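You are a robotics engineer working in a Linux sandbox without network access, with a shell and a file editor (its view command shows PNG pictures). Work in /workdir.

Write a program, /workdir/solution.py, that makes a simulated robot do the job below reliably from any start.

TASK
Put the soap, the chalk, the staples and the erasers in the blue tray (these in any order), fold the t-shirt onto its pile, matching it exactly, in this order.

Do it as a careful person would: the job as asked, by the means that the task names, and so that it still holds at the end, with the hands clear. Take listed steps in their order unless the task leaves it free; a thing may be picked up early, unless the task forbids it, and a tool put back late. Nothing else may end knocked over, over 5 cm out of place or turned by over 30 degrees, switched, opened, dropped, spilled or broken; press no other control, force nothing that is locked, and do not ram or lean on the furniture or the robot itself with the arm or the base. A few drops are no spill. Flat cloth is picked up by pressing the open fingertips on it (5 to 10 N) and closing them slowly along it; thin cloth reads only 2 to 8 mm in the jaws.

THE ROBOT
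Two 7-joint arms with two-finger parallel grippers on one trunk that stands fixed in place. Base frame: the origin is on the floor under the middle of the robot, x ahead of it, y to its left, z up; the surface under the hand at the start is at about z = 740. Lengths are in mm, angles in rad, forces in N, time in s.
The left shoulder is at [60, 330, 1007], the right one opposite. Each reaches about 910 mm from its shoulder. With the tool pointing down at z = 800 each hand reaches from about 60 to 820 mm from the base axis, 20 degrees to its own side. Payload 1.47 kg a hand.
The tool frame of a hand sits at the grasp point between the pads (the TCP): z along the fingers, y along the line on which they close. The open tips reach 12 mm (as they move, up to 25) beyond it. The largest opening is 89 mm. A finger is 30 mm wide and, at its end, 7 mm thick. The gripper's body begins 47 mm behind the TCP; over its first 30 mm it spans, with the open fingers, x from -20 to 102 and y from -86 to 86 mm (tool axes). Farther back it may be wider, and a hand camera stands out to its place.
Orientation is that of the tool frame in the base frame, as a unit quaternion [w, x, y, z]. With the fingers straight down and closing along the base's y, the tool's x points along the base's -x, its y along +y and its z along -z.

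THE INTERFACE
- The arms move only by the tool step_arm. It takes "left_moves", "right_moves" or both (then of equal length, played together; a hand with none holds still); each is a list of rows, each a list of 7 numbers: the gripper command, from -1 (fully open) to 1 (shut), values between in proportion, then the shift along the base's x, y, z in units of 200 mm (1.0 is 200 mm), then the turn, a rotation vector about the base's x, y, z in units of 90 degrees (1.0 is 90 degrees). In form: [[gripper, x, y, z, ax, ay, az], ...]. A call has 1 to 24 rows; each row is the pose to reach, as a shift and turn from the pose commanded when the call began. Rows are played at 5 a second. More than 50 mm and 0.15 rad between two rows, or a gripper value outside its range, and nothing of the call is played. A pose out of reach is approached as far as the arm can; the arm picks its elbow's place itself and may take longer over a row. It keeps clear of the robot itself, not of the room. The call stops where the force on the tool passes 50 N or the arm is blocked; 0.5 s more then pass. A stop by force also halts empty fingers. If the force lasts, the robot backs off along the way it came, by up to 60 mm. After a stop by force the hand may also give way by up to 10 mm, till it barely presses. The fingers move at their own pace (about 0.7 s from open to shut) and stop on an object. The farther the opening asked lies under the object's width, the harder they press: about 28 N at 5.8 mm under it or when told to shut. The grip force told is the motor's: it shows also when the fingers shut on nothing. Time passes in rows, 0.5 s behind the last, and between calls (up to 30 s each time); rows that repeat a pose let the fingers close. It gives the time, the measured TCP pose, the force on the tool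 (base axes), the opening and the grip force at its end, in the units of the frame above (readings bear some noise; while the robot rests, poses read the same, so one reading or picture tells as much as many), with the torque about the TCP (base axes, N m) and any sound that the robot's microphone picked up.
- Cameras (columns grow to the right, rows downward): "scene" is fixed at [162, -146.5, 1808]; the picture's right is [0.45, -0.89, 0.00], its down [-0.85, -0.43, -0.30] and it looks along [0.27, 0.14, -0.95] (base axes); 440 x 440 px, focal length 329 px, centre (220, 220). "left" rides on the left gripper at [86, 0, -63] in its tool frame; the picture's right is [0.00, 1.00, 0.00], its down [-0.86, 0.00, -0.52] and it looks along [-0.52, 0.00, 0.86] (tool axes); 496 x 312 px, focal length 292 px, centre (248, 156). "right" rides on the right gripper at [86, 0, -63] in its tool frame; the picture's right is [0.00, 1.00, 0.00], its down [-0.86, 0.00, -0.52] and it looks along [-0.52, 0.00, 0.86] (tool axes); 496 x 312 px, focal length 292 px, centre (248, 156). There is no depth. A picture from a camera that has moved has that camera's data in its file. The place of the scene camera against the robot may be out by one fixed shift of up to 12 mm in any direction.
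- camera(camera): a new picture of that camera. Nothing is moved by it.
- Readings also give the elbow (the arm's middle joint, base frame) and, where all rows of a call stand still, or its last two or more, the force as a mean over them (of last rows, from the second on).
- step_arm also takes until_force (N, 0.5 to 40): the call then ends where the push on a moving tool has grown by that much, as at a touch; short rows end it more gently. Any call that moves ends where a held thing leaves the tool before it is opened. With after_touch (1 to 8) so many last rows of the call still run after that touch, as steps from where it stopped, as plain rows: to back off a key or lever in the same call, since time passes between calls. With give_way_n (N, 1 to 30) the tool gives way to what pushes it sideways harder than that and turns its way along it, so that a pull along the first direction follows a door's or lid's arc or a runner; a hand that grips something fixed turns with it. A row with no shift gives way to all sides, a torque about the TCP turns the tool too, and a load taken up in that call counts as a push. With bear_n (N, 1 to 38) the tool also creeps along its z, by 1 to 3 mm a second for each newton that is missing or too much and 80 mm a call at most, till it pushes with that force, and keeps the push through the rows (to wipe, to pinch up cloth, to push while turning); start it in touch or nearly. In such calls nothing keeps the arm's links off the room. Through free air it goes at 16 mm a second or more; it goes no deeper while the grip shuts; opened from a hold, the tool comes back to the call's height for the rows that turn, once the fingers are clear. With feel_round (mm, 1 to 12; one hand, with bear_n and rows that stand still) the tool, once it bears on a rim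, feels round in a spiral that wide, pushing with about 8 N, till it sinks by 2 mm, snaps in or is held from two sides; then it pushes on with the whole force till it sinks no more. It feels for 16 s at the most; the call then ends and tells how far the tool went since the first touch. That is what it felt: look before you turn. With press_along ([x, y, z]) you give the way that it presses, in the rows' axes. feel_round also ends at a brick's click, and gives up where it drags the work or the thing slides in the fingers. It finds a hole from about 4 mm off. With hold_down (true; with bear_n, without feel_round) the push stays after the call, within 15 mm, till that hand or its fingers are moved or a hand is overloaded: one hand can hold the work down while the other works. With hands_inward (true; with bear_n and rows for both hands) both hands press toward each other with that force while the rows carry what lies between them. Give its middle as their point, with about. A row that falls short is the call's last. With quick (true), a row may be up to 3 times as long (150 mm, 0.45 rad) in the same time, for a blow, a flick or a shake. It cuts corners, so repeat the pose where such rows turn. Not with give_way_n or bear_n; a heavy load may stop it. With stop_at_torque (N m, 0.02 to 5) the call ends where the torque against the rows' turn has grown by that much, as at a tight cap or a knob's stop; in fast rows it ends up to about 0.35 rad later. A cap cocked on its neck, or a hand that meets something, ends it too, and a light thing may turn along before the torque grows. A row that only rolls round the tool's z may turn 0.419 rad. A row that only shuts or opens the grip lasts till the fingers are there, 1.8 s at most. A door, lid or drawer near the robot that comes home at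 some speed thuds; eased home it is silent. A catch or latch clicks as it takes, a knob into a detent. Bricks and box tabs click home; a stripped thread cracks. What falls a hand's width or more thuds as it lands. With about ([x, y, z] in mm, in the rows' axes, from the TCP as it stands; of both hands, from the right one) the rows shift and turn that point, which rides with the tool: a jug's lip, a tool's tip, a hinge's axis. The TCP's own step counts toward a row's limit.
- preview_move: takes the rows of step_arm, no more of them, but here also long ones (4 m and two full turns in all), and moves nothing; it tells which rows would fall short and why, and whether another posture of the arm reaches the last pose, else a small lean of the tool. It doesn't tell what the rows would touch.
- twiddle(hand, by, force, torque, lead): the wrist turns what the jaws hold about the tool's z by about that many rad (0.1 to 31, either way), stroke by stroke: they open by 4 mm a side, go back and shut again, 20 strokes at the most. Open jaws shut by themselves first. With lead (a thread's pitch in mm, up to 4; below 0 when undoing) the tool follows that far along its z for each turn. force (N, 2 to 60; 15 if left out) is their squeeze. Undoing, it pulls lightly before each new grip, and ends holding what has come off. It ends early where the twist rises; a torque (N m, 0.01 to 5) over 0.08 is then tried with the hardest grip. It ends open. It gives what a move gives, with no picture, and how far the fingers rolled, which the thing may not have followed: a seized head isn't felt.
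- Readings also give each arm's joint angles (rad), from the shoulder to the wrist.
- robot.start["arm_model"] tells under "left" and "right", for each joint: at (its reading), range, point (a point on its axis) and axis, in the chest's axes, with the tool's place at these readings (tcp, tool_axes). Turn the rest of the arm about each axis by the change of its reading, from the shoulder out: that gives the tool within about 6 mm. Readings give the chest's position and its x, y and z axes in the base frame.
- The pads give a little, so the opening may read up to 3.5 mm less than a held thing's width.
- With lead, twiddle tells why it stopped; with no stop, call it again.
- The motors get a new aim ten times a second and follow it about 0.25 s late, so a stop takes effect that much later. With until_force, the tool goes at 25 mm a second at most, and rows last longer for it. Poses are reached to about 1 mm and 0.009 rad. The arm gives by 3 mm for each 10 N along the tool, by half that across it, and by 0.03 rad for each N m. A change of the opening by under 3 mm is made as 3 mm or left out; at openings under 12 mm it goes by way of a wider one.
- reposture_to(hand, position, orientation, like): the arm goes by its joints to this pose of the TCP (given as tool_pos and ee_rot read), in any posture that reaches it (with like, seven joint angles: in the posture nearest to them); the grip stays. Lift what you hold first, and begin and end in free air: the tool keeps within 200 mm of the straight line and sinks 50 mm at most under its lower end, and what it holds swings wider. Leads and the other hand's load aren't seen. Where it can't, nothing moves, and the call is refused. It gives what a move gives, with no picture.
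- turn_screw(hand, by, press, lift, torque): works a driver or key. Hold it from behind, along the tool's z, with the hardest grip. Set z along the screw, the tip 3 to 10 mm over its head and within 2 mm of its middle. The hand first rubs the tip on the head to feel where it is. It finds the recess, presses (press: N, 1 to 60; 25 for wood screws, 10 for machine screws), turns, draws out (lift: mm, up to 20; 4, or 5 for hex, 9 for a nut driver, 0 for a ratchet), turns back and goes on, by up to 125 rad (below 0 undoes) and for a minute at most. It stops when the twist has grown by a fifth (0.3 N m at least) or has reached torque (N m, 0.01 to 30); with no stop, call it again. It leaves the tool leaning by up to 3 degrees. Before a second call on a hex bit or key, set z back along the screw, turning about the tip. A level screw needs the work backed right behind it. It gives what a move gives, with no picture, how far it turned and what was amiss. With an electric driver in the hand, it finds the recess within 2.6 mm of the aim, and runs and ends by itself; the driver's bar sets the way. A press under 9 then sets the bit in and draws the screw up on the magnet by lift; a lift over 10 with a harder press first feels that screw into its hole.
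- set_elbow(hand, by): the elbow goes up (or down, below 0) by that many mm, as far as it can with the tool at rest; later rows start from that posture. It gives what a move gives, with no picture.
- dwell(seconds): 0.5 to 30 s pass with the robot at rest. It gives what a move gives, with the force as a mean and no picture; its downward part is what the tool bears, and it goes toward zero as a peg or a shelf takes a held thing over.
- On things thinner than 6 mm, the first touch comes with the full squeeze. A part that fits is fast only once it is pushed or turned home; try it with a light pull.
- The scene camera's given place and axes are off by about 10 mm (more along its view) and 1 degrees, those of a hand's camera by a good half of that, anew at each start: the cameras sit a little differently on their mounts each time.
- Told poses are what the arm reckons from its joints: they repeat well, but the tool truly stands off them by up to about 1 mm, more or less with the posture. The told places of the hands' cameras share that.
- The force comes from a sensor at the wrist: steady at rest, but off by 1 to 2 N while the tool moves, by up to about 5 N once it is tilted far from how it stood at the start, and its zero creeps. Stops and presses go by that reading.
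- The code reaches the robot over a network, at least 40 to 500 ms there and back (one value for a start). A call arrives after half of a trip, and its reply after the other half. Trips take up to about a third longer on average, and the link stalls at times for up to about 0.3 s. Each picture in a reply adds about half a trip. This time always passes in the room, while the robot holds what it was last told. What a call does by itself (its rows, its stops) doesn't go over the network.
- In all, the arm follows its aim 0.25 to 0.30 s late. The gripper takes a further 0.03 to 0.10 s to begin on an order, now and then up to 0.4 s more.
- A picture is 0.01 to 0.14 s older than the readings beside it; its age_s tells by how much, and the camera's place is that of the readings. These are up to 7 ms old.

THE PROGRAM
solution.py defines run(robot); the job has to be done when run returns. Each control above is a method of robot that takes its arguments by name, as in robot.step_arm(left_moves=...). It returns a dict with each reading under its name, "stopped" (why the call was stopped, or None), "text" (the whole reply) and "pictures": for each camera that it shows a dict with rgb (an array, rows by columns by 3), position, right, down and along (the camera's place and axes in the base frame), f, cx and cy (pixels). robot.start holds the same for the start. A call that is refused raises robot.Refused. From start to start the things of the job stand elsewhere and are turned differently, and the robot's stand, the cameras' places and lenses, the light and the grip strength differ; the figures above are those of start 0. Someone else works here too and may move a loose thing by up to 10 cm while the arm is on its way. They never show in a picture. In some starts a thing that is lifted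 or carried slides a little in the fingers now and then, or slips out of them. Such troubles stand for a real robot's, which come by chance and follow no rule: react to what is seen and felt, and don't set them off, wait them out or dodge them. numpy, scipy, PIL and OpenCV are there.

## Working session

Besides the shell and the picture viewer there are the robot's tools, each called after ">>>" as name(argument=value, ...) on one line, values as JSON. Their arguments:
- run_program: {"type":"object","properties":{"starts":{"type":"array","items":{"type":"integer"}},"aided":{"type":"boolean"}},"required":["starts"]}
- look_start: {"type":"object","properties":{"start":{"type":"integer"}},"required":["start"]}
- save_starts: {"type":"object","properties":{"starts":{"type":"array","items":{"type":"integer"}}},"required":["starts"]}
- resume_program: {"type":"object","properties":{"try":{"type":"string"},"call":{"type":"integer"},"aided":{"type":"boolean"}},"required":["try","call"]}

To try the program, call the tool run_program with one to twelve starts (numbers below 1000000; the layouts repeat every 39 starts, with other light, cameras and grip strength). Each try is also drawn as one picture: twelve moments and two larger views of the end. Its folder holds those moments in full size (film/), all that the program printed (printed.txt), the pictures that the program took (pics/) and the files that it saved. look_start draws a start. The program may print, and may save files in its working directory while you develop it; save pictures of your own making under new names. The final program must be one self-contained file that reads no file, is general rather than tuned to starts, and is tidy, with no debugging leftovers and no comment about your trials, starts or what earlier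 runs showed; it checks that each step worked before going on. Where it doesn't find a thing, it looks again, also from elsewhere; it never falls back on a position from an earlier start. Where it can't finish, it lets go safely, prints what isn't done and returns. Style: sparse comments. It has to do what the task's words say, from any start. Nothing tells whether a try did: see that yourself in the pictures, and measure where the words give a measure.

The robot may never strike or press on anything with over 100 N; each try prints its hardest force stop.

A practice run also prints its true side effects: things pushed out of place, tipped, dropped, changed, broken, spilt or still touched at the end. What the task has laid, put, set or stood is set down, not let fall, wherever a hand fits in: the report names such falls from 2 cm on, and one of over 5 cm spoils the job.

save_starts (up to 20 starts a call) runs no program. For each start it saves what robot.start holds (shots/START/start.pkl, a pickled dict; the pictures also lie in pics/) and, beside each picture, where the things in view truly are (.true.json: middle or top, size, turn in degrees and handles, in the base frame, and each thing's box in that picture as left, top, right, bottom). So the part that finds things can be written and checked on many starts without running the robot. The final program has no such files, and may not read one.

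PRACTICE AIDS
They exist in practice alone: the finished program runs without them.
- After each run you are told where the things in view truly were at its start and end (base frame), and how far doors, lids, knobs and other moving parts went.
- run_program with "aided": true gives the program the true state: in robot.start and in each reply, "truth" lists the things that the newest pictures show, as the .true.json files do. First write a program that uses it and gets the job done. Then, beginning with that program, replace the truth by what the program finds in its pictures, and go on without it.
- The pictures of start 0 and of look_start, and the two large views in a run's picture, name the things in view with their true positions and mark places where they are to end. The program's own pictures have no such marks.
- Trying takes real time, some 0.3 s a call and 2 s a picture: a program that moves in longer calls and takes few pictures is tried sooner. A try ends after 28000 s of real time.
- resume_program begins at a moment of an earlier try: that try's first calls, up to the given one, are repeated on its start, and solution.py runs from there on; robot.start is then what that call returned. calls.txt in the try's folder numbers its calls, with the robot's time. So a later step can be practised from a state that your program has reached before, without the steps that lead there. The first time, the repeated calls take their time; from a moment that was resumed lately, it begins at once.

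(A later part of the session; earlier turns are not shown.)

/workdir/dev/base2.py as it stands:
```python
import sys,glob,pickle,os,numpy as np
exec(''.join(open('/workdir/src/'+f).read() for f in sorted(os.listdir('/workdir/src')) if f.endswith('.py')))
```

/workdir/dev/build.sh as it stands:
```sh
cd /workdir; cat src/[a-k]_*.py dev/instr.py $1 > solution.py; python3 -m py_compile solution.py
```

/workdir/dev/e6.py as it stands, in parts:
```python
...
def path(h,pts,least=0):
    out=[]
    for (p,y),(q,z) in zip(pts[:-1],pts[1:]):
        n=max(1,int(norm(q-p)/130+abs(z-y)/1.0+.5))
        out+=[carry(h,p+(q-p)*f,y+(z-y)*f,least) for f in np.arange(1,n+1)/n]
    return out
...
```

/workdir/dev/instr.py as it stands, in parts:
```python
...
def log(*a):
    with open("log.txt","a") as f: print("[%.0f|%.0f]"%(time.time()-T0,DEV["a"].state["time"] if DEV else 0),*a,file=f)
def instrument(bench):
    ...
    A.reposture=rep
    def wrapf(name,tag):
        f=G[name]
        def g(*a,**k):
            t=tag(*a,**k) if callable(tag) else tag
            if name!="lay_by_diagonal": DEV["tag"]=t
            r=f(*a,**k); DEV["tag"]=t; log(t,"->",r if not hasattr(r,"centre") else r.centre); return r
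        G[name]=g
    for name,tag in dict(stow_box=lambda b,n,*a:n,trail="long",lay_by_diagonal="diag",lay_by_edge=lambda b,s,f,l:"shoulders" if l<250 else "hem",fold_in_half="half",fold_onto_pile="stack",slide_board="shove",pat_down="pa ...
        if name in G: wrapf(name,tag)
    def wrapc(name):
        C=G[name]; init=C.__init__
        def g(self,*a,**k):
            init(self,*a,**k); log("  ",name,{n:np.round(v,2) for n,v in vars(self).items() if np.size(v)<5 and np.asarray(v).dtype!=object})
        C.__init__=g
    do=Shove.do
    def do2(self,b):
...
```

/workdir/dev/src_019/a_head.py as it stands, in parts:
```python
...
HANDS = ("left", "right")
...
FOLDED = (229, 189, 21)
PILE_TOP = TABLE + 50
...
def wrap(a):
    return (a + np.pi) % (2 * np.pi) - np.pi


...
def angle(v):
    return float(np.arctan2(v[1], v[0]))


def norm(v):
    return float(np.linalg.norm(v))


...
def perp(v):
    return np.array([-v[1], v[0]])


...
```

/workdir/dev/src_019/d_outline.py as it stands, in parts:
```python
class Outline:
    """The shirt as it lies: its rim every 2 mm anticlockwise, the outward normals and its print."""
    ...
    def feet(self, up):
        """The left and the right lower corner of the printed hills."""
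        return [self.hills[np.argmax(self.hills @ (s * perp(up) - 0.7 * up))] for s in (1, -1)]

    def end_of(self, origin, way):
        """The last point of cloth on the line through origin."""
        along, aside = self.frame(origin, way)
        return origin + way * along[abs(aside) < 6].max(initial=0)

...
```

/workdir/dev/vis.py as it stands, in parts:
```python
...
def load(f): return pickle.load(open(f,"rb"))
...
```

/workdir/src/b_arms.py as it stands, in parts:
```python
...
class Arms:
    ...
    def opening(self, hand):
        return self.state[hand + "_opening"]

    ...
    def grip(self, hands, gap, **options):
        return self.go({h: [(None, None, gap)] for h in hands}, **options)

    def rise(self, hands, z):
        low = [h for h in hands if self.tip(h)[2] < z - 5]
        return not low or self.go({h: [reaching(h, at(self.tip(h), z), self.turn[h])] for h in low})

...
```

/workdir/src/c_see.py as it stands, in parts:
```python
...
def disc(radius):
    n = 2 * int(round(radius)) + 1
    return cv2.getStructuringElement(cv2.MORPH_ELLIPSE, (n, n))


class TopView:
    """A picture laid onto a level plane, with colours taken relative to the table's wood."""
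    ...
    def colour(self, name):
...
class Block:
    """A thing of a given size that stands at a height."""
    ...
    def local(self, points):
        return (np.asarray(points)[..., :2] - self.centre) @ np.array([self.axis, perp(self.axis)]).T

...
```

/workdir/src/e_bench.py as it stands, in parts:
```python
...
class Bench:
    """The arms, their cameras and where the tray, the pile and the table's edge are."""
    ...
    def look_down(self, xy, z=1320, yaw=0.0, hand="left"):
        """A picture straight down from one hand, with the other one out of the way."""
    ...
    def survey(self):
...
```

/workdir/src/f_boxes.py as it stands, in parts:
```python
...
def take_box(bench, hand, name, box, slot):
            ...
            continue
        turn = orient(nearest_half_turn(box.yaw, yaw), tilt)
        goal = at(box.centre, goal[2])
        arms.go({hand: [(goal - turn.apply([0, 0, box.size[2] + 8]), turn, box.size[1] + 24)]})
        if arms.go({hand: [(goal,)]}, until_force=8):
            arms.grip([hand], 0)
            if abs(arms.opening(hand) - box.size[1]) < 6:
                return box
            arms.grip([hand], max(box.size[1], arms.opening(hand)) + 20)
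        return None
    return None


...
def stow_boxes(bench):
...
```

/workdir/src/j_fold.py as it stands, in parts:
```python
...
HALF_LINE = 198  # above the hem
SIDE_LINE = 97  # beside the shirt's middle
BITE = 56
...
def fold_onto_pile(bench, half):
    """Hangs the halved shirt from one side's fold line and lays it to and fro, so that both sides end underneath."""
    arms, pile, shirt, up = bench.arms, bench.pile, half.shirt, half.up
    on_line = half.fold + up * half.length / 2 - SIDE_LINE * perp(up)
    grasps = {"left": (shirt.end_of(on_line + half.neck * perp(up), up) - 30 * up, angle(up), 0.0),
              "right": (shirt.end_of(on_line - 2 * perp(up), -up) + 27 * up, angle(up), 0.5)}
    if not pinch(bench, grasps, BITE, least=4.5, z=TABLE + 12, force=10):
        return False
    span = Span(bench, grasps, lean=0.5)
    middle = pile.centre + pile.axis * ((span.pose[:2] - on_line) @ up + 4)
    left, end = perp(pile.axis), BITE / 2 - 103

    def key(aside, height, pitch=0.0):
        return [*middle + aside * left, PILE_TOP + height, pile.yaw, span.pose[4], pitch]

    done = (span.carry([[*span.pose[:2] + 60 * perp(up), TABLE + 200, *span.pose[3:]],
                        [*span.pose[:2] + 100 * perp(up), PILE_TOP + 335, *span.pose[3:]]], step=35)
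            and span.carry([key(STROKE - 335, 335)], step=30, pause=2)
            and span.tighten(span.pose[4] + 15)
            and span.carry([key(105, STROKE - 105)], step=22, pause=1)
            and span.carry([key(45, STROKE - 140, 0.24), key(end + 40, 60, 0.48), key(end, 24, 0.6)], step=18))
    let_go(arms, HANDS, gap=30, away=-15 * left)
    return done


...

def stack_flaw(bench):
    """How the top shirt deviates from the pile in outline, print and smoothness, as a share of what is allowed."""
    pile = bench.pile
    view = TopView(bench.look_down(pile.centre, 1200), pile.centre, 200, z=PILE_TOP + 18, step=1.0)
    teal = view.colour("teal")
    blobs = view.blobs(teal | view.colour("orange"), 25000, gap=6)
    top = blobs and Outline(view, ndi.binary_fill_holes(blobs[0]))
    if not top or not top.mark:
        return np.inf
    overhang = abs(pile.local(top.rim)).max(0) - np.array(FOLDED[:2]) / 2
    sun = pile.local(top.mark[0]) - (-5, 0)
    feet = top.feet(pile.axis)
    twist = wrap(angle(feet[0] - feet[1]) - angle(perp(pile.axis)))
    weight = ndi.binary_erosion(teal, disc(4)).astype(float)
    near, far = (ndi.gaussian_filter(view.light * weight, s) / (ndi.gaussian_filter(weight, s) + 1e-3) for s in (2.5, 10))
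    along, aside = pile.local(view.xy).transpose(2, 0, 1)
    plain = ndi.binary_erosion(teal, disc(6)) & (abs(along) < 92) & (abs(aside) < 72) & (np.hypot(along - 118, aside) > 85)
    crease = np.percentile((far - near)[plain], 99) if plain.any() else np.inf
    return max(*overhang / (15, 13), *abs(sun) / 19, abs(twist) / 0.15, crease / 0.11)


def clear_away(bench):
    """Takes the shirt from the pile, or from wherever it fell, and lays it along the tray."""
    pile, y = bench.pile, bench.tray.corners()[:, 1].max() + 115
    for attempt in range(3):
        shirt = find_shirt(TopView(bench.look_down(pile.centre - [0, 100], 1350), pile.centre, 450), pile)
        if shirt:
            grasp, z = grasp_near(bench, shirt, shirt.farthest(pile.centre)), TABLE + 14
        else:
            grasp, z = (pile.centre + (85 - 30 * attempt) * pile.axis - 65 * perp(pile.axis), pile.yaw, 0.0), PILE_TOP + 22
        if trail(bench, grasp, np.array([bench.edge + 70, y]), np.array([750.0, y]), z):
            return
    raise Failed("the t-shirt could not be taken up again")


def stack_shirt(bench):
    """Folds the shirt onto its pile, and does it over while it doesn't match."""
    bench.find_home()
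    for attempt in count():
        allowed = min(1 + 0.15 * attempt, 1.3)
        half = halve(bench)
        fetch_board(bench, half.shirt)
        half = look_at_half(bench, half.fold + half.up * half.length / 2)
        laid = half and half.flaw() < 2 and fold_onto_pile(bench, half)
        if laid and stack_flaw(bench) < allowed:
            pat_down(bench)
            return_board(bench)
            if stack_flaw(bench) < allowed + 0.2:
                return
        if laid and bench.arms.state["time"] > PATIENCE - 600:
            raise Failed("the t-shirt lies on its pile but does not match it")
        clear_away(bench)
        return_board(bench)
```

View /workdir/v/p.png

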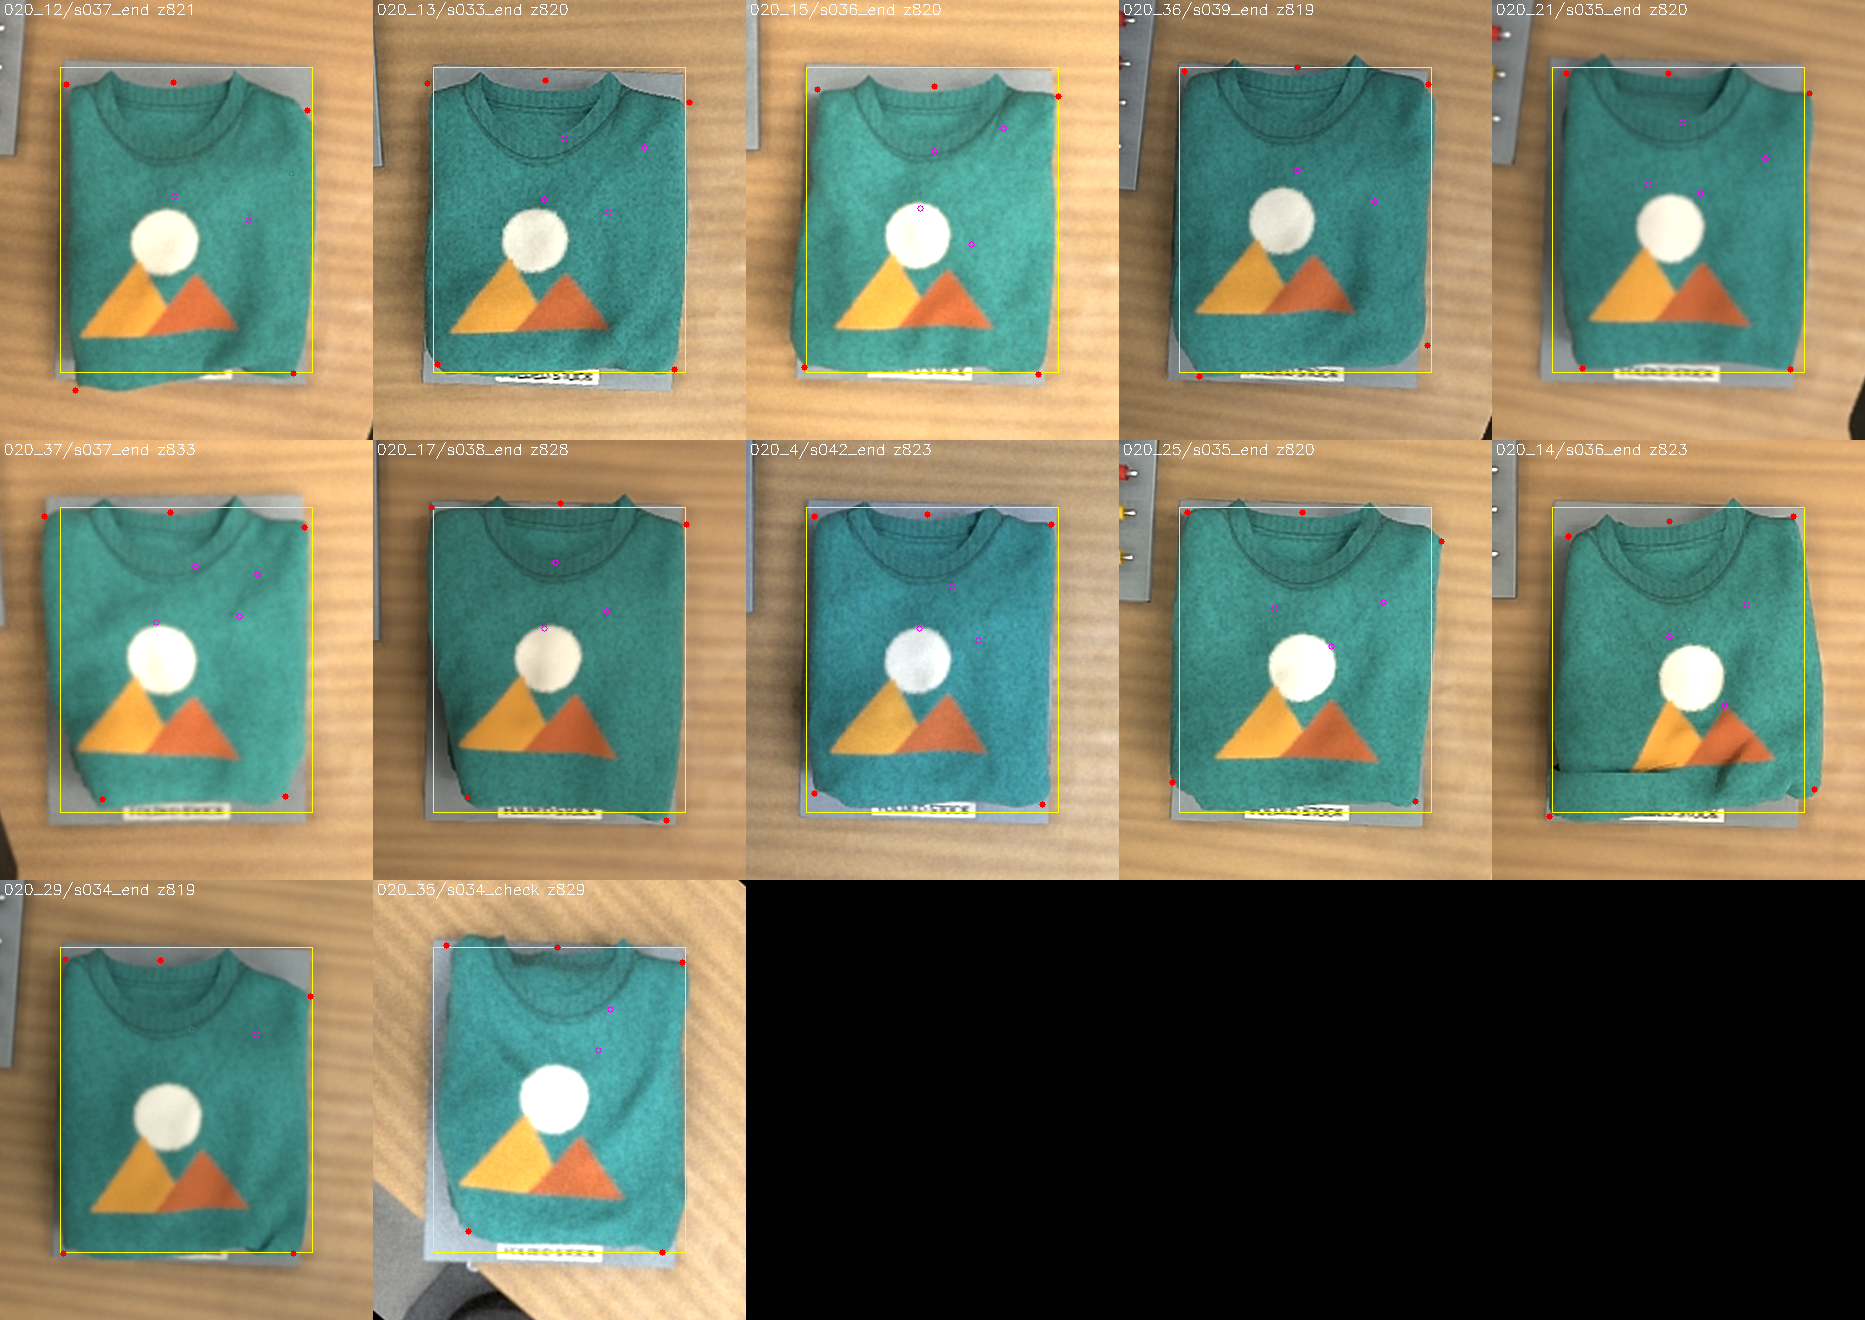

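```bash
cd /workdir; grep -hE "check ->|drag to \[|STOP|push" runs/020_start*/log.txt | grep -v "push [FL]" | cut -c1-200 | head -80; grep -E "Half|bear|unti|Body" runs/020_start14/log.txt | tail -12 | cut -c1-220; ls runs/020_start14/*.pkl | tail -16
```

```text
[2404|418] check -> 0.9240090203005309
[2445|425]   STOP stopped in row 2 (left hand): the force on the tool changed by as much as was asked; the c [] [('l', [325.0, 305.0, 798.0], [0.044, -0.447, 0.061, 2.939, 0.038, 0.646, 0.846])]
[2497|432]   STOP stopped in row 2 (left hand): the force on the tool changed by as much as was asked; the c [] [('l', [392.0, 237.0, 797.0], [0.086, -0.148, 0.192, 2.683, 0.058, 0.6, 1.005])]
[2554|439]   STOP stopped in row 2 (left hand): the force on the tool changed by as much as was asked; the c [] [('l', [437.0, 284.0, 799.0], [0.017, -0.035, 0.106, 2.545, 0.003, 0.642, 0.897])]
[2608|446]   STOP stopped in row 2 (left hand): the force on the tool changed by as much as was asked; the c [] [('l', [372.0, 351.0, 799.0], [-0.058, -0.269, -0.012, 2.789, 0.0, 0.616, 0.709])]
[2645|460]   push N left 87 [490.74 384.48] 0.49 True
[2684|479]   push R left 125 [457.98 505.82] 0.04 True
[2691|485] check -> 0.8859185233001409
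[2286|382] check -> 0.893960600383334
[2328|388]   STOP stopped in row 2 (left hand): the force on the tool changed by as much as was asked; the c [] [('l', [325.0, 458.0, 797.0], [-0.136, -0.346, -0.353, 2.847, -0.197, 0.625, 0.394])]
[2377|396]   STOP stopped in row 2 (left hand): the force on the tool changed by as much as was asked; the c [] [('l', [386.0, 385.0, 797.0], [-0.007, -0.197, -0.171, 2.731, -0.049, 0.6, 0.562])]
[2420|403]   STOP stopped in row 2 (left hand): the force on the tool changed by as much as was asked; the c [] [('l', [436.0, 426.0, 799.0], [-0.037, -0.012, -0.209, 2.524, -0.017, 0.634, 0.469])]
[2466|410]   STOP stopped in row 2 (left hand): the force on the tool changed by as much as was asked; the c [] [('l', [374.0, 499.0, 797.0], [-0.145, -0.112, -0.356, 2.634, -0.065, 0.62, 0.253])]
[2556|426]   push R left 184 [384.53 655.73] -0.11 True
[2577|442]   push N left 65 [444.53 661.73] -0.11 True
[2584|446] check -> 0.9679444808260221
[2595|455]   STOP None ["left hand out of reach, approached as far as the arm can: row 9 (row 9: the arm would meet the robot's body; short by 15.0 mm and 0.07 rad)"] [('l', [366.0, 519.0, 922.0], [-0
[873|191]   STOP stopped in row 16 (left hand): the arm was blocked (arm near the other arm); the commanded [] [('l', [756.0, 388.0, 819.0], [-0.124, 0.972, 0.066, 0.934, -0.03, 1.229, -0.883]), ('r',
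[2554|386] check -> 0.9773007593516037
[2592|391]   STOP stopped in row 2 (left hand): the force on the tool changed by as much as was asked; the c [] [('l', [326.0, 355.0, 798.0], [0.557, -0.567, -0.766, 2.908, -0.574, 0.749, 1.115])]
[2638|398]   STOP stopped in row 2 (left hand): the force on the tool changed by as much as was asked; the c [] [('l', [393.0, 289.0, 798.0], [0.812, -0.243, -0.73, 2.71, -0.271, 0.623, 1.117])]
[2671|405]   STOP stopped in row 2 (left hand): the force on the tool changed by as much as was asked; the c [] [('l', [439.0, 334.0, 798.0], [0.785, -0.058, -0.799, 2.559, -0.082, 0.627, 0.853])]
[2704|412]   STOP stopped in row 2 (left hand): the force on the tool changed by as much as was asked; the c [] [('l', [369.0, 402.0, 797.0], [0.569, -0.342, -0.855, 2.751, -0.419, 0.67, 0.88])]
[2783|427]   push R left 198 [339.84 561.94] -0.03 True
[2803|439]   push N left 56 [399.84 567.94] -0.03 True
[2809|444] check -> 1.1974196137326159
[2818|449]   STOP None ['left hand out of reach, approached as far as the arm can: row 5 (row 5: joint 4 at its end (1 is at the shoulder); short by 15.0 mm and 0.07 rad)'] [('l', [347.0, 490.0, 997.0
[2594|415] check -> 0.7370758507349721
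[2626|422]   STOP stopped in row 2 (left hand): the force on the tool changed by as much as was asked; the c [] [('l', [325.0, 302.0, 799.0], [0.016, -0.449, 0.105, 2.932, 0.075, 0.658, 0.813])]
[2660|430]   STOP stopped in row 2 (left hand): the force on the tool changed by as much as was asked; the c [] [('l', [389.0, 236.0, 799.0], [0.047, -0.166, 0.239, 2.688, 0.073, 0.611, 0.984])]
[2693|438]   STOP stopped in row 2 (left hand): the force on the tool changed by as much as was asked; the c [] [('l', [436.0, 278.0, 799.0], [-0.021, -0.04, 0.161, 2.555, 0.0, 0.628, 0.911])]
[2727|445]   STOP stopped in row 2 (left hand): the force on the tool changed by as much as was asked; the c [] [('l', [370.0, 348.0, 797.0], [-0.087, -0.264, 0.031, 2.793, 0.021, 0.613, 0.686])]
[2761|458]   push N left 27 [438.8  346.83] 0.67 True
[2799|478]   push R left 172 [392.46 506.94] -0.1 True
[2806|484] check -> 0.8539804962620712
[2817|492]   STOP None ['left hand out of reach, approached as far as the arm can: row 5 (row 5: joint 2, 4 at its end (1 is at the shoulder); short by 20.0 mm and 0.087 rad)'] [('l', [339.0, 435.0, 1
[2422|384] check -> 0.5240052102202848
[2460|391]   STOP stopped in row 2 (left hand): the force on the tool changed by as much as was asked; the c [] [('l', [398.0, 284.0, 796.0], [0.443, -0.161, -0.319, 2.691, -0.089, 0.606, 0.853])]
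[2513|398]   STOP stopped in row 2 (left hand): the force on the tool changed by as much as was asked; the c [] [('l', [455.0, 209.0, 798.0], [0.49, 0.063, -0.194, 2.436, 0.021, 0.644, 0.934])]
[2572|405]   STOP stopped in row 2 (left hand): the force on the tool changed by as much as was asked; the c [] [('l', [507.0, 247.0, 797.0], [0.41, 0.183, -0.227, 2.283, 0.061, 0.682, 0.794])]
[2627|412]   STOP stopped in row 2 (left hand): the force on the tool changed by as much as was asked; the c [] [('l', [450.0, 324.0, 798.0], [0.321, -0.009, -0.305, 2.522, -0.007, 0.627, 0.675])]
[2670|425]   push N left 115 [597.54 351.06] 0.28 True
[2710|441]   push R left 108 [584.89 456.94] -0.04 True
[2717|446] check -> 0.6190330522897682
[2186|354] check -> 0.5494531740753417
[2224|360]   STOP stopped in row 2 (left hand): the force on the tool changed by as much as was asked; the c [] [('l', [360.0, 395.0, 796.0], [0.12, -0.291, -0.367, 2.805, -0.178, 0.613, 0.763])]
[2278|366]   STOP stopped in row 2 (left hand): the force on the tool changed by as much as was asked; the c [] [('l', [430.0, 332.0, 799.0], [0.215, -0.075, -0.223, 2.594, -0.026, 0.616, 0.864])]
[2325|374]   STOP stopped in row 2 (left hand): the force on the tool changed by as much as was asked; the c [] [('l', [474.0, 380.0, 798.0], [0.154, 0.075, -0.272, 2.419, 0.03, 0.654, 0.71])]
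[2375|380]   STOP stopped in row 2 (left hand): the force on the tool changed by as much as was asked; the c [] [('l', [402.0, 443.0, 799.0], [0.052, -0.108, -0.377, 2.623, -0.07, 0.621, 0.583])]
[2458|394]   push R left 173 [431.52 609.91] 0.09 True
[2503|408]   push N left 95 [525.29 615.91] 0.09 True
[2509|412] check -> 0.4672455275095075
[2120|349] check -> 0.5249106212172101
[2160|355]   STOP stopped in row 2 (left hand): the force on the tool changed by as much as was asked; the c [] [('l', [329.0, 317.0, 797.0], [-0.311, -0.459, 0.426, 2.916, 0.29, 0.67, 0.62])]
[2213|362]   STOP stopped in row 2 (left hand): the force on the tool changed by as much as was asked; the c [] [('l', [395.0, 249.0, 797.0], [-0.33, -0.183, 0.592, 2.691, 0.178, 0.595, 0.881])]
[2269|370]   STOP stopped in row 2 (left hand): the force on the tool changed by as much as was asked; the c [] [('l', [441.0, 294.0, 797.0], [-0.393, -0.024, 0.487, 2.538, 0.019, 0.637, 0.852])]
[2319|378]   STOP stopped in row 2 (left hand): the force on the tool changed by as much as was asked; the c [] [('l', [376.0, 363.0, 798.0], [-0.41, -0.251, 0.326, 2.766, 0.141, 0.618, 0.56])]
[2366|390]   push N left 83 [492.4  394.08] 0.5 True
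[2403|410]   push R left 134 [458.51 523.75] 0.02 True
[2410|414] check -> 0.6081463571577855
[2162|362] check -> 0.5888475645607009
[2196|368]   STOP stopped in row 2 (left hand): the force on the tool changed by as much as was asked; the c [] [('l', [331.0, 399.0, 798.0], [0.496, -0.536, -0.848, 2.864, -0.609, 0.745, 0.946])]
[2248|375]   STOP stopped in row 2 (left hand): the force on the tool changed by as much as was asked; the c [] [('l', [396.0, 329.0, 797.0], [0.737, -0.237, -0.773, 2.704, -0.272, 0.627, 0.951])]
[2298|381]   STOP stopped in row 2 (left hand): the force on the tool changed by as much as was asked; the c [] [('l', [443.0, 374.0, 798.0], [0.724, -0.038, -0.84, 2.543, -0.054, 0.62, 0.686])]
[2345|388]   STOP stopped in row 2 (left hand): the force on the tool changed by as much as was asked; the c [] [('l', [378.0, 442.0, 799.0], [0.546, -0.278, -0.93, 2.69, -0.368, 0.656, 0.679])]
[2421|402]   push R left 171 [408.16 597.16] 0.03 True
[2458|414]   push N left 79 [485.24 603.16] 0.03 True
[2465|418] check -> 0.7293860180930583
[2307|393] check -> 1.0565461007392152
[2633|434]   push N left 121 [602.65 342.13] 0.31 True
[2658|453]   push R left 105 [586.58 446.8 ] 0.0 True
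[4645|849]   push N left 137 [603.63 355.82] 0.38 True
[2980|500] check -> 0.7324254372737319
[3006|507]   STOP stopped in row 2 (left hand): the force on the tool changed by as much as was asked; the c [] [('l', [333.0, 276.0, 797.0], [0.098, -0.389, 0.112, 2.896, 0.068, 0.635, 0.89])]
[3044|515]   STOP stopped in row 2 (left hand): the force on the tool changed by as much as was asked; the c [] [('l', [397.0, 207.0, 797.0], [0.12, -0.105, 0.234, 2.634, 0.044, 0.609, 1.061])]
[3076|524]   STOP stopped in row 2 (left hand): the force on the tool changed by as much as was asked; the c [] [('l', [445.0, 248.0, 798.0], [0.058, 0.003, 0.152, 2.506, -0.003, 0.632, 0.955])]
[3111|532]   STOP stopped in row 2 (left hand): the force on the tool changed by as much as was asked; the c [] [('l', [381.0, 320.0, 798.0], [-0.009, -0.229, 0.042, 2.759, 0.021, 0.609, 0.75])]
[3152|547]   push N left 103 [516.05 356.46] 0.4 True
[3180|563]   push R left 113 [490.39 464.35] 0.07 True
[3188|568] check -> 0.9482105021340567
[1328|238]    unti l:[249, 395, 1030] F[0.3, -2.4, -0.6] o3.6 r:[287, -106, 1029] F[-0.5, 1.7, -1.0] o2.9
[1562|262]    bear l:[398, 358, 743] F[1.1, -1.4, 5.7] o3.6 r:[344, 157, 743] F[0.3, 0.0, 7.5] o3.6
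[1650|268]    unti l:[758, 259, 1171] F[-0.1, -3.4, -0.4] o3.1 r:[700, 41, 1169] F[0.5, 1.4, -1.5] o3.6
[1734|278]    Body {'print_width': 94.59, 'skew': -0.02, 'up': array([-0.97,  0.24]), 'drop': 233.32, 'middle': array([470.41, 204.61]), 'sides': array([157.38, 150.65])}
[1802|286]    bear l:[504, 334, 743] F[0.1, -0.8, 7.2] o3.6 r:[439, 70, 743] F[-0.8, -0.1, 7.5] o4.0
[1892|290]    unti l:[633, 209, 976] F[0.1, -1.0, -0.4] o3.6 r:[343, 207, 975] F[0.4, -0.9, -1.6] o3.6
[1974|303]    Half {'up': array([0.02, 1.  ]), 'fold': array([496.99, -19.22]), 'length': 228.54, 'sun': 102.19, 'neck': -3.81, 'sides': array([167.32, 160.81])}
[1974|303] half -> <<run_path>.Half object at 0x7f0bb0bfd550>
[2033|340]    Half {'up': array([0.02, 1.  ]), 'fold': array([496.83, -18.92]), 'length': 228.97, 'sun': 101.58, 'neck': -4.55, 'sides': array([167.98, 162.03])}
[2160|354]    bear l:[604, 157, 744] F[-1.6, -0.8, 11.5] o7.6 r:[598, 16, 750] F[-2.0, -0.7, 9.6] o4.3
[2262|360]    bear l:[604, 157, 744] F[-0.9, -1.3, 10.5] o7.6 r:[596, 11, 749] F[-3.8, -0.6, 11.9] o6.5
[2399|369]    unti l:[519, 398, 1117] F[0.3, -1.2, -0.6] o6.5 r:[401, 272, 1116] F[-0.4, -0.8, -1.1] o5.5
runs/020_start14/s022_left_long.pkl
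runs/020_start14/s023_left_diag.pkl
runs/020_start14/s024_left_long.pkl
runs/020_start14/s025_left_diag.pkl
runs/020_start14/s026_left_shoulders.pkl
runs/020_start14/s027_left_half.pkl
runs/020_start14/s028_left_half.pkl
runs/020_start14/s029_left_shove.pkl
runs/020_start14/s030_left_shove.pkl
runs/020_start14/s031_left_shove.pkl
runs/020_start14/s032_left_check.pkl
runs/020_start14/s033_left_shove.pkl
runs/020_start14/s034_left_shove.pkl
runs/020_start14/s035_left_check.pkl
runs/020_start14/s036_left_end.pkl
runs/020_start14/s037_left_end.pkl
```

```bash
cd /workdir; cat dev/t17.py; python3 - <<'E'
import glob,re
for f in sorted(glob.glob('runs/0[12][089]_start*/log.txt')):
    if f[5:8] not in('018','019','020'): continue
    L=open(f).read().split('\n')
    for i,l in enumerate(L):
        if 'stack ->' in l:
            j=i
            while 'Half' not in L[j]: j-=1
            b=[re.findall(r' o([\d.]+)',x) for x in L[j:i] if 'bear' in x]; u=[re.findall(r' o([\d.]+)',x) for x in L[j:i] if 'unti' in x]
            c=[x.split('->')[1][:6] for x in L[i:] if 'check ->' in x][:1]
            print(f[5:-8],b,u,l.split('->')[1],c)
E
```

```text
import sys; sys.path.insert(0,'/workdir/dev'); from t13 import *
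for run in sorted(glob.glob('runs/01[78]_start*')):
    st=sorted(glob.glob(run+'/*_stack.pkl')+glob.glob(run+'/*_end.pkl'))
    if not st: continue
    d=pickle.load(open(st[0],'rb'))
    class B: pile=Block(*d['pile'],FOLDED,PILE_TOP-21); look_down=lambda *a:d['pic']
    print(run,round(stack_flaw(B()),2))
018_start0 [['7.3', '6.8']] [['6.8', '6.0']]  True []
018_start1 [['7.7', '6.5']] [['6.5', '6.0']]  True []
018_start11 [['7.2', '7.5']] [['6.4', '6.7']]  True []
018_start14 [['6.5', '8.4']] [['4.3', '7.2']]  True []
018_start17 [['12.9', '21.8']] [['5.9', '6.7']]  True []
018_start18 [['6.7', '6.7']] [['6.3', '6.1']]  True []
018_start19 [['6.4', '8.0']] [['5.2', '7.2']]  True []
018_start23 [['7.5', '8.7']] [['7.2', '7.5']]  True []
018_start3 [['7.6', '8.1']] [['7.1', '6.4']]  True []
018_start7 [['6.5', '6.0']] [['6.5', '5.6']]  True []
018_start9 [['8.0', '8.3']] [['6.7', '7.7']]  True []
019_start10 [['7.3', '7.5']] [['6.8', '6.8']]  True [' 0.496']
019_start15 [['8.0', '6.5']] [['7.2', '4.8']]  True [' 0.481']
019_start16 [['7.5', '7.5']] [['6.8', '6.5']]  True [' 1.226']
019_start2 [['6.7', '6.3']] [['6.3', '5.5']]  True [' 0.399']
019_start26 [['7.2', '7.2']] [['6.0', '6.4']]  True [' 1.232']
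019_start26 [['7.6', '6.0']] [['7.2', '5.6']]  True [' 0.473']
019_start36 [['7.6', '8.1']] [['6.9', '7.1']]  True [' 0.464']
019_start5 [['6.5', '6.5']] [['6.5', '6.5']]  True [' 0.508']
019_start6 [['6.7', '7.2']] [['6.1', '6.1']]  True [' 0.728']
019_start8 [['6.8', '5.9']] [['6.5', '5.1']]  True [' 0.956']
019_start8 [['6.8', '6.8']] [['6.5', '4.1']]  True [' 1.006']
020_start12 [['6.8', '7.2']] [['6.4', '6.4']]  True [' 0.924']
020_start13 [['6.7', '6.4']] [['6.4', '5.9']]  True [' 0.893']
020_start14 [['7.6', '4.3'], ['7.6', '6.5']] [['6.5', '5.5']]  True [' 0.977']
020_start15 [['8.0', '7.2']] [['7.2', '6.5']]  True [' 0.737']
020_start17 [['7.0', '7.0']] [['6.3', '5.9']]  True [' 0.524']
020_start21 [['6.8', '6.4']] [['6.4', '6.0']]  True [' 0.549']
020_start25 [['8.0', '7.6']] [['6.8', '4.4']]  True [' 0.524']
020_start29 [['5.9', '6.8']] [['5.6', '5.9']]  True [' 0.588']
020_start35 [['8.2', '6.5']] [['7.5', '4.8']]  True [' 1.056']
020_start36 [['7.1', '7.6']] [['6.9', '6.0']]  True [' 0.732']
020_start37 [['7.3', '7.6']] [['6.5', '3.2']]  True [' 0.787']
020_start4 [['7.4', '8.2']] [['7.0', '6.6']]  True [' 0.738']
```

```bash
cd /workdir; cat > dev/t24.py <<'E'
exec(open('/workdir/dev/base2.py').read())
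def measures(pic,pile):
    view = TopView(pic, pile.centre, 200, z=PILE_TOP + 18, step=1.0)
    teal = view.colour("teal")
    blobs = view.blobs(teal | view.colour("orange"), 25000, gap=6)
    top = blobs and Outline(view, ndi.binary_fill_holes(blobs[0]))
    if not top or not top.mark: return None
    rim=pile.local(top.rim); sun = pile.local(top.mark[0]); feet = top.feet(pile.axis)
    twist = wrap(angle(feet[0] - feet[1]) - angle(perp(pile.axis)))
    weight = ndi.binary_erosion(teal, disc(4)).astype(float)
    g=lambda s: ndi.gaussian_filter(view.light * weight, s) / (ndi.gaussian_filter(weight, s) + 1e-3)
    along, aside = pile.local(view.xy).transpose(2, 0, 1)
    plain = ndi.binary_erosion(teal, disc(6)) & (abs(along) < 92) & (abs(aside) < 72) & (np.hypot(along - 118, aside) > 85)
    plain2 = ndi.binary_erosion(teal, disc(6)) & (abs(along) < 100) & (abs(aside) < 85) & (np.hypot(along - 118, aside) > 85)
    c1=np.percentile((g(10)-g(2.5))[plain],99); c2=np.percentile((g(5)-g(1.5))[plain2],99.7)
    far=rim[(rim[:,0]>40)&(rim[:,0]<70),1]; near=rim[(rim[:,0]<-50)&(rim[:,0]>-80),1]
    return [rim[:,0].min(),rim[:,0].max(),rim[:,1].min(),rim[:,1].max(),far.min(),far.max(),near.min(),near.max(),*sun,pile.local(np.mean(feet,0))[1],norm(feet[0]-feet[1]),len(top.hills),100*twist,1000*c1,1000*c2]
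print(' '*34,'amin amax bmin bmax farR farL nrR  nrL  sunA sunB hillB hillW area twist c1 c2')
M=[]
for run in sorted(glob.glob('runs/0[12]*_start*')):
    if run[5:8]<'017': continue
    fs=sorted(glob.glob(run+'/*_stack.pkl'))[:1] if run[5:8]=='017' else sorted(glob.glob(run+'/*_stack.pkl')+glob.glob(run+'/*_end.pkl'))[:1] if run[5:8]=='018' else sorted(glob.glob(run+'/*_check.pkl'))
    if 'home' in sys.argv: fs=sorted(glob.glob(run+'/*_home.pkl'))[:1]
    for f in fs:
        d=pickle.load(open(f,'rb')); m=measures(d['pic'],Block(*d['pile'],FOLDED,PILE_TOP-21))
        if m: print('%-34s'%f[5:-4],' '.join('%4d'%x for x in m)); M+=[m]*(run[5:8]>='019')
print(' '*34,' '.join('%4d'%x for x in np.median(M,0)))
E
python3 dev/t24.py; python3 dev/t24.py home | tail -8
```

```text
                                   amin amax bmin bmax farR farL nrR  nrL  sunA sunB hillB hillW area twist c1 c2
017_start0/s027_left_stack         -121  113 -103   96 -103   91 -102   94   -7   -3    0  100 2528    5  113  111
017_start14/s028_left_stack        -118  116  -84   99  -83   98  -82   92   -3   13   22  112 3117   -4   38   56
017_start17/s031_left_stack        -121  112 -106  109 -104  108  -91   94    7  -12    7  108 2796  -22  260  196
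017_start18/s038_left_stack        -125  117  -83   91  -83   91  -82   86  -13   10   12  110 2906   -1   33   44
017_start23/s027_left_stack        -117  115  -84  103  -83  103  -82   90    0   15   25  110 2943   -4   86   79
017_start3/s036_left_stack         -121  118  -91  106  -87  104  -84  105   -7  -12  -12  106 2752    0  109   65
017_start7/s028_left_stack         -111  116  -98   92  -96   92  -96   91   -5   -3    2  109 2920   -3   82   53
017_start9/s033_left_stack         -118  120  -84   97  -84   94  -83   89    9    1   25  107 2562  -17  368  302
018_start0/s025_left_stack         -119  123  -92   88  -91   88  -92   85   -3   10   23  106 2711   -8   56   43
018_start1/s034_left_stack         -127  118  -89   95  -88   95  -86   89  -13   15   20  106 2658    1   33   35
018_start11/s025_left_stack        -118  123  -90   95  -86   95  -89   94   -2   14   26  111 2989   -5   84   58
018_start14/s028_left_stack        -122  126  -93   88  -90   87  -93   82    3    9   19  103 2698    0  110  103
018_start17/s032_left_stack        -121  120  -89   92  -88   92  -85   88    0   15   26  109 3052   -6  110   64
018_start18/s032_left_stack        -112  120  -93   86  -90   86  -93   86   -7   10   12  109 2935    3   51   48
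018_start19/s027_left_stack        -128  113 -107   86  -89   86 -107   83   -9   10   14  105 3145    0   94   72
018_start23/s031_left_stack        -121  119  -91   97  -86   97  -91   93   -9   12   20  106 2726   -3   78   62
018_start3/s027_left_stack         -114  122  -92   97  -90   97  -85   97   -1   14   19  104 2556   -4   71   44
018_start7/s029_left_stack         -116  120  -89   87  -88   86  -87   85   -5   14   19  108 2882   -3   46   41
018_start9/s031_left_stack         -117  119  -93   89  -92   89  -93   82    0   11   16  106 2951   -2   78   57
019_start10/s026_left_check        -121  117  -92   93  -92   92  -88   90   -7    6   13  110 2882    0   50   42
019_start10/s028_left_check        -121  117  -90   96  -90   95  -86   91   -7    8   15  112 2984    0   43   44
019_start15/s026_left_check        -120  115  -94   98  -94   91  -91   97  -12    9   12  104 2574    3   41   40
019_start16/s040_left_check        -132  114  -93   92  -93   88  -89   92  -17   14   15  107 2715    1   30   34
019_start2/s031_left_check         -119  119  -96   88  -96   88  -92   83   -6    4    9  105 2493    2   43   41
019_start2/s033_left_check         -117  120  -94   91  -94   91  -91   85   -4    6   11  107 2712    1   54   61
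019_start26/s029_left_check        -132  117  -95   92  -95   91  -93   92  -16    9   14  109 2788    0   40   48
019_start26/s041_left_check        -119  117 -100   96  -99   94  -98   95   -4    5   10  109 2801    3   52   47
019_start26/s043_left_check        -118  117  -99   98  -98   96  -97   95   -3    6   12  109 2893    5   84   58
019_start36/s027_left_check        -118  118  -92   95  -91   95  -87   88   -1    8   17  108 3011    1   51   44
019_start5/s027_left_check         -119  114  -96   94  -94   93  -96   88  -14    3    7  109 2903    0   34   39
019_start5/s029_left_check         -119  114  -94   95  -93   95  -94   90  -14    4    8  111 2993   -2   69   50
019_start6/s032_left_check         -125  115  -92   94  -91   94  -88   93  -11    7   12  104 2507   -1   52   53
019_start6/s034_left_check         -124  115  -92   96  -89   95  -86   94  -11    8   13  108 2634   -1   89   63
019_start8/s033_left_check         -116  113  -96  101  -96   89  -94   99   -4    6   15  104 2762    2  105   77
019_start8/s035_left_check         -116  112  -95  101  -95   91  -93  100   -5    8   16  106 2867    0  183  122
019_start8/s051_left_check         -129  114  -97   88  -97   87  -94   87  -15   10   13  112 3056    2   41   45
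019_start8/s053_left_check         -128  114  -96   90  -96   89  -93   89  -15   11   14  115 3102    1   55   68
020_start12/s033_left_check        -128  116  -95   89  -95   88  -92   86  -13   13   18  109 2820    5   45   43
020_start12/s036_left_check        -127  113  -96   91  -95   90  -93   89  -15   16   21  105 2679    7   86   62
020_start13/s029_left_check        -116  117  -95   99  -94   97  -94   98  -10   16   21  108 2826    4   98   66
020_start13/s032_left_check        -115  116  -96  101  -94   99  -94  100  -11   18   21  109 2797    4   85   62
020_start14/s032_left_check        -123  123 -107   96  -97   89 -107   93  -10   -9  -21  105 2595    8  101  124
020_start14/s035_left_check        -120  121 -107   98  -98   89 -107   95  -11   -8  -17   95 2347   11  131  148
020_start15/s032_left_check        -116  115  -94  100  -92   88  -93  100   -8    6    9  108 2789    2   81   58
020_start15/s035_left_check        -113  112  -91  105  -89   93  -89  105   -9   11   14  104 2617    2   67   54
020_start17/s034_left_check        -122  122  -93   99  -93   99  -91   86    0    8   16  109 2974   -4   43   39
020_start17/s037_left_check        -119  123  -93  101  -93  101  -90   84    1    9   18  106 2770   -5   49   58
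020_start21/s031_left_check        -115  122  -99   89  -99   88  -94   87   -6    6    7  108 2765   -3   51   40
020_start21/s034_left_check        -113  121  -99   90  -99   88  -95   86   -6    5    6  105 2701   -1   50   45
020_start25/s031_left_check        -114  120 -100   99  -98   98  -91   98    0    3    5  109 2756    0   57   43
020_start25/s034_left_check        -113  120 -101  100  -99   99  -90  100   -3    2    6  109 2745    0   66   50
020_start29/s030_left_check        -119  118  -95   94  -92   94  -95   92   -8   11   10  107 2783    5   42   48
020_start29/s033_left_check        -118  116  -92   96  -90   95  -92   94  -10   13   13  104 2739    4   57   54
020_start35/s034_left_check        -112  124  -96   92  -93   87  -96   85    2    3   13  107 2772   -6  116   81
020_start36/s035_left_check        -118  125  -96   94  -96   93  -92   93    2   13   18  107 2624    5   66   62
020_start36/s038_left_check        -117  125  -97   98  -97   96  -92   98    1   16   21  107 2766    2  104   55
020_start37/s033_left_check        -119  118  -98  100  -97  100  -91   87   -3   14   17  106 2688   -7   86   53
020_start37/s036_left_check        -112  121  -91  108  -91  108  -89   93    0   18   23  107 2707   -3   69   45
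020_start4/s038_left_check         -111  118  -92   89  -91   89  -89   89    2    8   17  108 2853    2   81   52
020_start4/s041_left_check         -112  117  -91   94  -91   92  -88   93    0   11   18  105 2744    2   55   53
                                   -119  117  -95   96  -94   93  -92   92   -7    8   13  107 2766    1   57   53
019_start5/s016_left_home          -102  105  -86   87  -85   87  -85   82  -19    0    0   93 2176    6   38   45
019_start6/s018_left_home          -103  105  -86   86  -85   86  -84   82  -20    0    1   91 2078    4   34   36
019_start8/s019_left_home          -102  107  -85   87  -84   86  -79   87  -20    4    7   93 2184   -1   36   43
020_start12/s022_left_home         -103  105  -85   87  -84   87  -84   82  -20    0    1   91 2136    5   34   37
020_start13/s018_left_home         -105  106  -84   89  -83   89  -78   89  -22    5    8   94 2183    0   42   40
020_start14/s019_left_home         -106  105  -85   87  -84   87  -82   85  -22    2    3   94 2203    2   38   39
020_start15/s020_left_home         -102  106  -86   84  -86   83  -81   84  -20    1    4   91 2106    0   35   37
020_start17/s022_left_home         -105  107  -85   87  -84   87  -81   86  -21    2    5   94 2231    2   35   33Traceback (most recent call last):
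  File "/workdir/dev/t24.py", line 25, in <module>
    d=pickle.load(open(f,'rb')); m=measures(d['pic'],Block(*d['pile'],FOLDED,PILE_TOP-21))
                                                     ~~~~~^^^^^^^^^^^^^^^^^^^^^^^^^^^^^^^
TypeError: Value after * must be an iterable, not NoneType
```

```bash
cd /workdir; grep -h -B6 -A4 "arm near the other" runs/020_start14/log.txt | cut -c1-420; grep -c "near the other" runs/0[12]*/log.txt | grep -v ":0"; grep -h STOP runs/020*/log.txt runs/019_start{2,5,6,8,10,16,26}/log.txt | grep -v "changed by as much" | cut -c1-330; sed -n 15,40p runs/019_start13/calls.txt | cut -c1-150
```

```text
[232|132]    collar None hem None area 28888 hills 0
[242|139]    repost left True [2.456, -1.052, -1.543, 1.74, -1.058, 1.51, 1.395] [0.389, 0.304, 0.01, 1.84, -0.005, 1.0, 0.75]
[451|148]    bear l:[561, 121, 746] F[-0.7, 1.4, 6.8] o3.1
[655|161] long -> True
[711|172]    bear l:[476, 141, 743] F[1.1, 0.5, 7.1] o2.9
[854|183] long -> True
[873|191]   STOP stopped in row 16 (left hand): the arm was blocked (arm near the other arm); the commanded [] [('l', [756.0, 388.0, 819.0], [-0.124, 0.972, 0.066, 0.934, -0.03, 1.229, -0.883]), ('r', [310.0, 234.0, 818.0], [0.777, 0.682, 0.492, 1.524, -0.349, 1.028, 2.525])]
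[873|191] diag -> None
[880|195]    collar None hem None area 63560 hills 0
[944|203]    bear l:[770, 384, 745] F[-0.1, -0.9, 6.8] o3.6
[1108|217] long -> True
runs/020_start14/log.txt:1
[2595|455]   STOP None ["left hand out of reach, approached as far as the arm can: row 9 (row 9: the arm would meet the robot's body; short by 15.0 mm and 0.07 rad)"] [('l', [366.0, 519.0, 922.0], [-0.518, -0.77, 0.417, 3.161, -2.131, 0.672, 2.634])]
[873|191]   STOP stopped in row 16 (left hand): the arm was blocked (arm near the other arm); the commanded [] [('l', [756.0, 388.0, 819.0], [-0.124, 0.972, 0.066, 0.934, -0.03, 1.229, -0.883]), ('r', [310.0, 234.0, 818.0], [0.777, 0.682, 0.492, 1.524, -0.349, 1.028, 2.525])]
[2818|449]   STOP None ['left hand out of reach, approached as far as the arm can: row 5 (row 5: joint 4 at its end (1 is at the shoulder); short by 15.0 mm and 0.07 rad)'] [('l', [347.0, 490.0, 997.0], [0.061, -1.7, -0.682, 3.161, -1.323, 0.927, 0.632])]
[2817|492]   STOP None ['left hand out of reach, approached as far as the arm can: row 5 (row 5: joint 2, 4 at its end (1 is at the shoulder); short by 20.0 mm and 0.087 rad)'] [('l', [339.0, 435.0, 1002.0], [0.792, -2.018, -0.452, 3.159, -1.37, 1.641, 0.909])]
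[85|71]   STOP stopped in row 7 (right hand): the held thing left the tool; the commanded pose is now the [] [('r', [375.0, -29.0, 788.0], [1.272, 0.164, -0.506, 2.363, 0.136, 0.635, -0.915])]
[1807|389]   STOP None ["left hand out of reach, approached as far as the arm can: row 8 (row 8: the arm would meet the robot's body; short by 28.0 mm and 0.14 rad)"] [('l', [365.0, 496.0, 949.0], [-0.543, -1.075, 0.105, 3.163, -2.117, 0.258, 2.169])]
[1911|417]   STOP None ["left hand out of reach, approached as far as the arm can: row 8 (row 8: the arm would meet the robot's body; short by 28.0 mm and 0.14 rad)"] [('l', [364.0, 496.0, 949.0], [-0.545, -1.077, 0.105, 3.163, -2.103, 0.257, 2.15])]
[3677|737]   STOP None ["left hand out of reach, approached as far as the arm can: row 8 (row 8: the arm would meet the robot's body; short by 23.0 mm and 0.105 rad)"] [('l', [372.0, 480.0, 946.0], [-0.56, -1.077, 0.309, 3.161, -1.96, 0.258, 2.218])]
15 36.6 s step_arm
16 39.4 s step_arm
17 41.4 s step_arm
18 41.6 s camera
19 43.7 s step_arm
20 46.0 s step_arm
21 47.6 s step_arm
22 48.9 s step_arm
23 51.1 s step_arm
24 52.0 s step_arm
25 52.2 s camera
26 53.6 s step_arm
27 53.8 s camera
28 55.1 s step_arm
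29 57.3 s step_arm
30 58.5 s step_arm
31 60.0 s step_arm
32 60.1 s camera
33 61.5 s step_arm
34 63.6 s step_arm
35 64.8 s step_arm
36 66.3 s step_arm
37 66.6 s camera
38 67.9 s step_arm
39 70.0 s step_arm
40 71.3 s step_arm
```

```bash
cd /workdir; python3 - <<'E'
import sys; sys.path.insert(0,'dev'); from ed import sub
sub('src/j_fold.py','SIDE_LINE = 97  # beside','SIDE_LINE = 91  # beside')
sub('src/j_fold.py','shirt.end_of(on_line - 2 * perp(up), -up)','shirt.end_of(on_line, -up)')
sub('src/j_fold.py','least=4.5','least=4.2')
s=open('src/j_fold.py').read()
a=s.index('def stack_flaw('); b=s.index('def clear_away(')
s=s[:a]+'''def creases(view, pile):
    """The depth of broad and of sharp shadows on the top shirt's plain cloth, as a share of what is allowed."""
    teal = view.colour("teal")
    weight = ndi.binary_erosion(teal, disc(4)).astype(float)
    along, aside = pile.local(view.xy).transpose(2, 0, 1)
    plain = ndi.binary_erosion(teal, disc(6)) & (np.hypot(along - 118, aside) > 85)

    def shadow(fine, coarse, half, percentile):
        near, far = (ndi.gaussian_filter(view.light * weight, s) / (ndi.gaussian_filter(weight, s) + 1e-3) for s in (fine, coarse))
        where = plain & (abs(along) < half[0]) & (abs(aside) < half[1])
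        return np.percentile((far - near)[where], percentile) if where.any() else np.inf

    return max(shadow(2.5, 10, (92, 72), 99) / 0.11, shadow(1.5, 5, (100, 85), 99.7) / 0.09)


def matches_pile(bench, slack):
    """Whether the top shirt is smooth and agrees with the pile in outline and print."""
    pile = bench.pile
    view = TopView(bench.look_down(pile.centre, 1200), pile.centre, 200, z=PILE_TOP + 18, step=1.0)
    blobs = view.blobs(view.colour("teal") | view.colour("orange"), 25000, gap=6)
    top = blobs and Outline(view, ndi.binary_fill_holes(blobs[0]))
    if not top or not top.mark:
        return False
    rim = pile.local(top.rim)
    overhang = np.concatenate([rim.max(0), -rim.min(0)]) - np.tile(FOLDED[:2], 2) / 2
    sun = pile.local(top.mark[0]) - (-5, 0)
    feet = top.feet(pile.axis)
    twist = wrap(angle(feet[0] - feet[1]) - angle(perp(pile.axis)))
    misfit = max(*abs(overhang) / 13, *abs(sun) / 19, abs(twist) / 0.14)
    return misfit < 1 + slack / 3 and creases(view, pile) < 1 + slack


'''+s[b:]
s=s.replace('allowed = min(1 + 0.15 * attempt, 1.3)','slack = min(0.15 * attempt, 0.3)').replace('stack_flaw(bench) < allowed + 0.2','matches_pile(bench, slack + 0.3)').replace('stack_flaw(bench) < allowed','matches_pile(bench, slack)')
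open('src/j_fold.py','w').write(s)
sub('dev/instr.py','stack_flaw="check"','matches_pile="check",creases="check"')
sub('src/f_boxes.py','''            arms.grip([hand], max(box.size[1], arms.opening(hand)) + 20)
        return None
    return None''','''            arms.grip([hand], max(box.size[1], arms.opening(hand)) + 20)
        break
    return None''')
E
cat > dev/t17.py <<'E'
exec(open('/workdir/dev/base2.py').read())
for f in sorted(glob.glob('runs/0[12]*_start*/*_check.pkl')):
    d=pickle.load(open(f,'rb'))
    class B: pile=Block(*d['pile'],FOLDED,PILE_TOP-21); look_down=lambda *a:d['pic']
    r=[matches_pile(B(),s) for s in (0,.15,.3,.6)]
    if not r[0]: print(f,r)
E
python3 dev/t17.py
cat > dev/run5.py <<'E'
def run(robot):
    b=Bench(robot); instrument(b); DEV.update(cap=400,bench=b)
    try:
        b.arms.rise(HANDS,1000); b.survey(); log(b.mount); stow_boxes(b)
    except Exception:
        import traceback; log(traceback.format_exc())
E
sh dev/build.sh dev/run5.py
```

```text
runs/019_start16/s040_left_check.pkl [np.False_, np.False_, np.False_, np.False_]
runs/019_start26/s029_left_check.pkl [np.False_, np.False_, np.False_, np.False_]
runs/019_start8/s035_left_check.pkl [np.False_, np.False_, np.False_, np.False_]
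runs/019_start8/s051_left_check.pkl [np.False_, np.False_, np.False_, np.True_]
runs/019_start8/s053_left_check.pkl [np.False_, np.True_, np.True_, np.True_]
runs/020_start12/s033_left_check.pkl [np.False_, np.False_, np.True_, np.True_]
runs/020_start14/s032_left_check.pkl [np.False_, np.False_, np.False_, np.True_]
runs/020_start14/s035_left_check.pkl [np.False_, np.False_, np.False_, np.False_]
runs/020_start35/s034_left_check.pkl [np.False_, np.True_, np.True_, np.True_]
runs/020_start37/s036_left_check.pkl [np.False_, np.False_, np.True_, np.True_]
```

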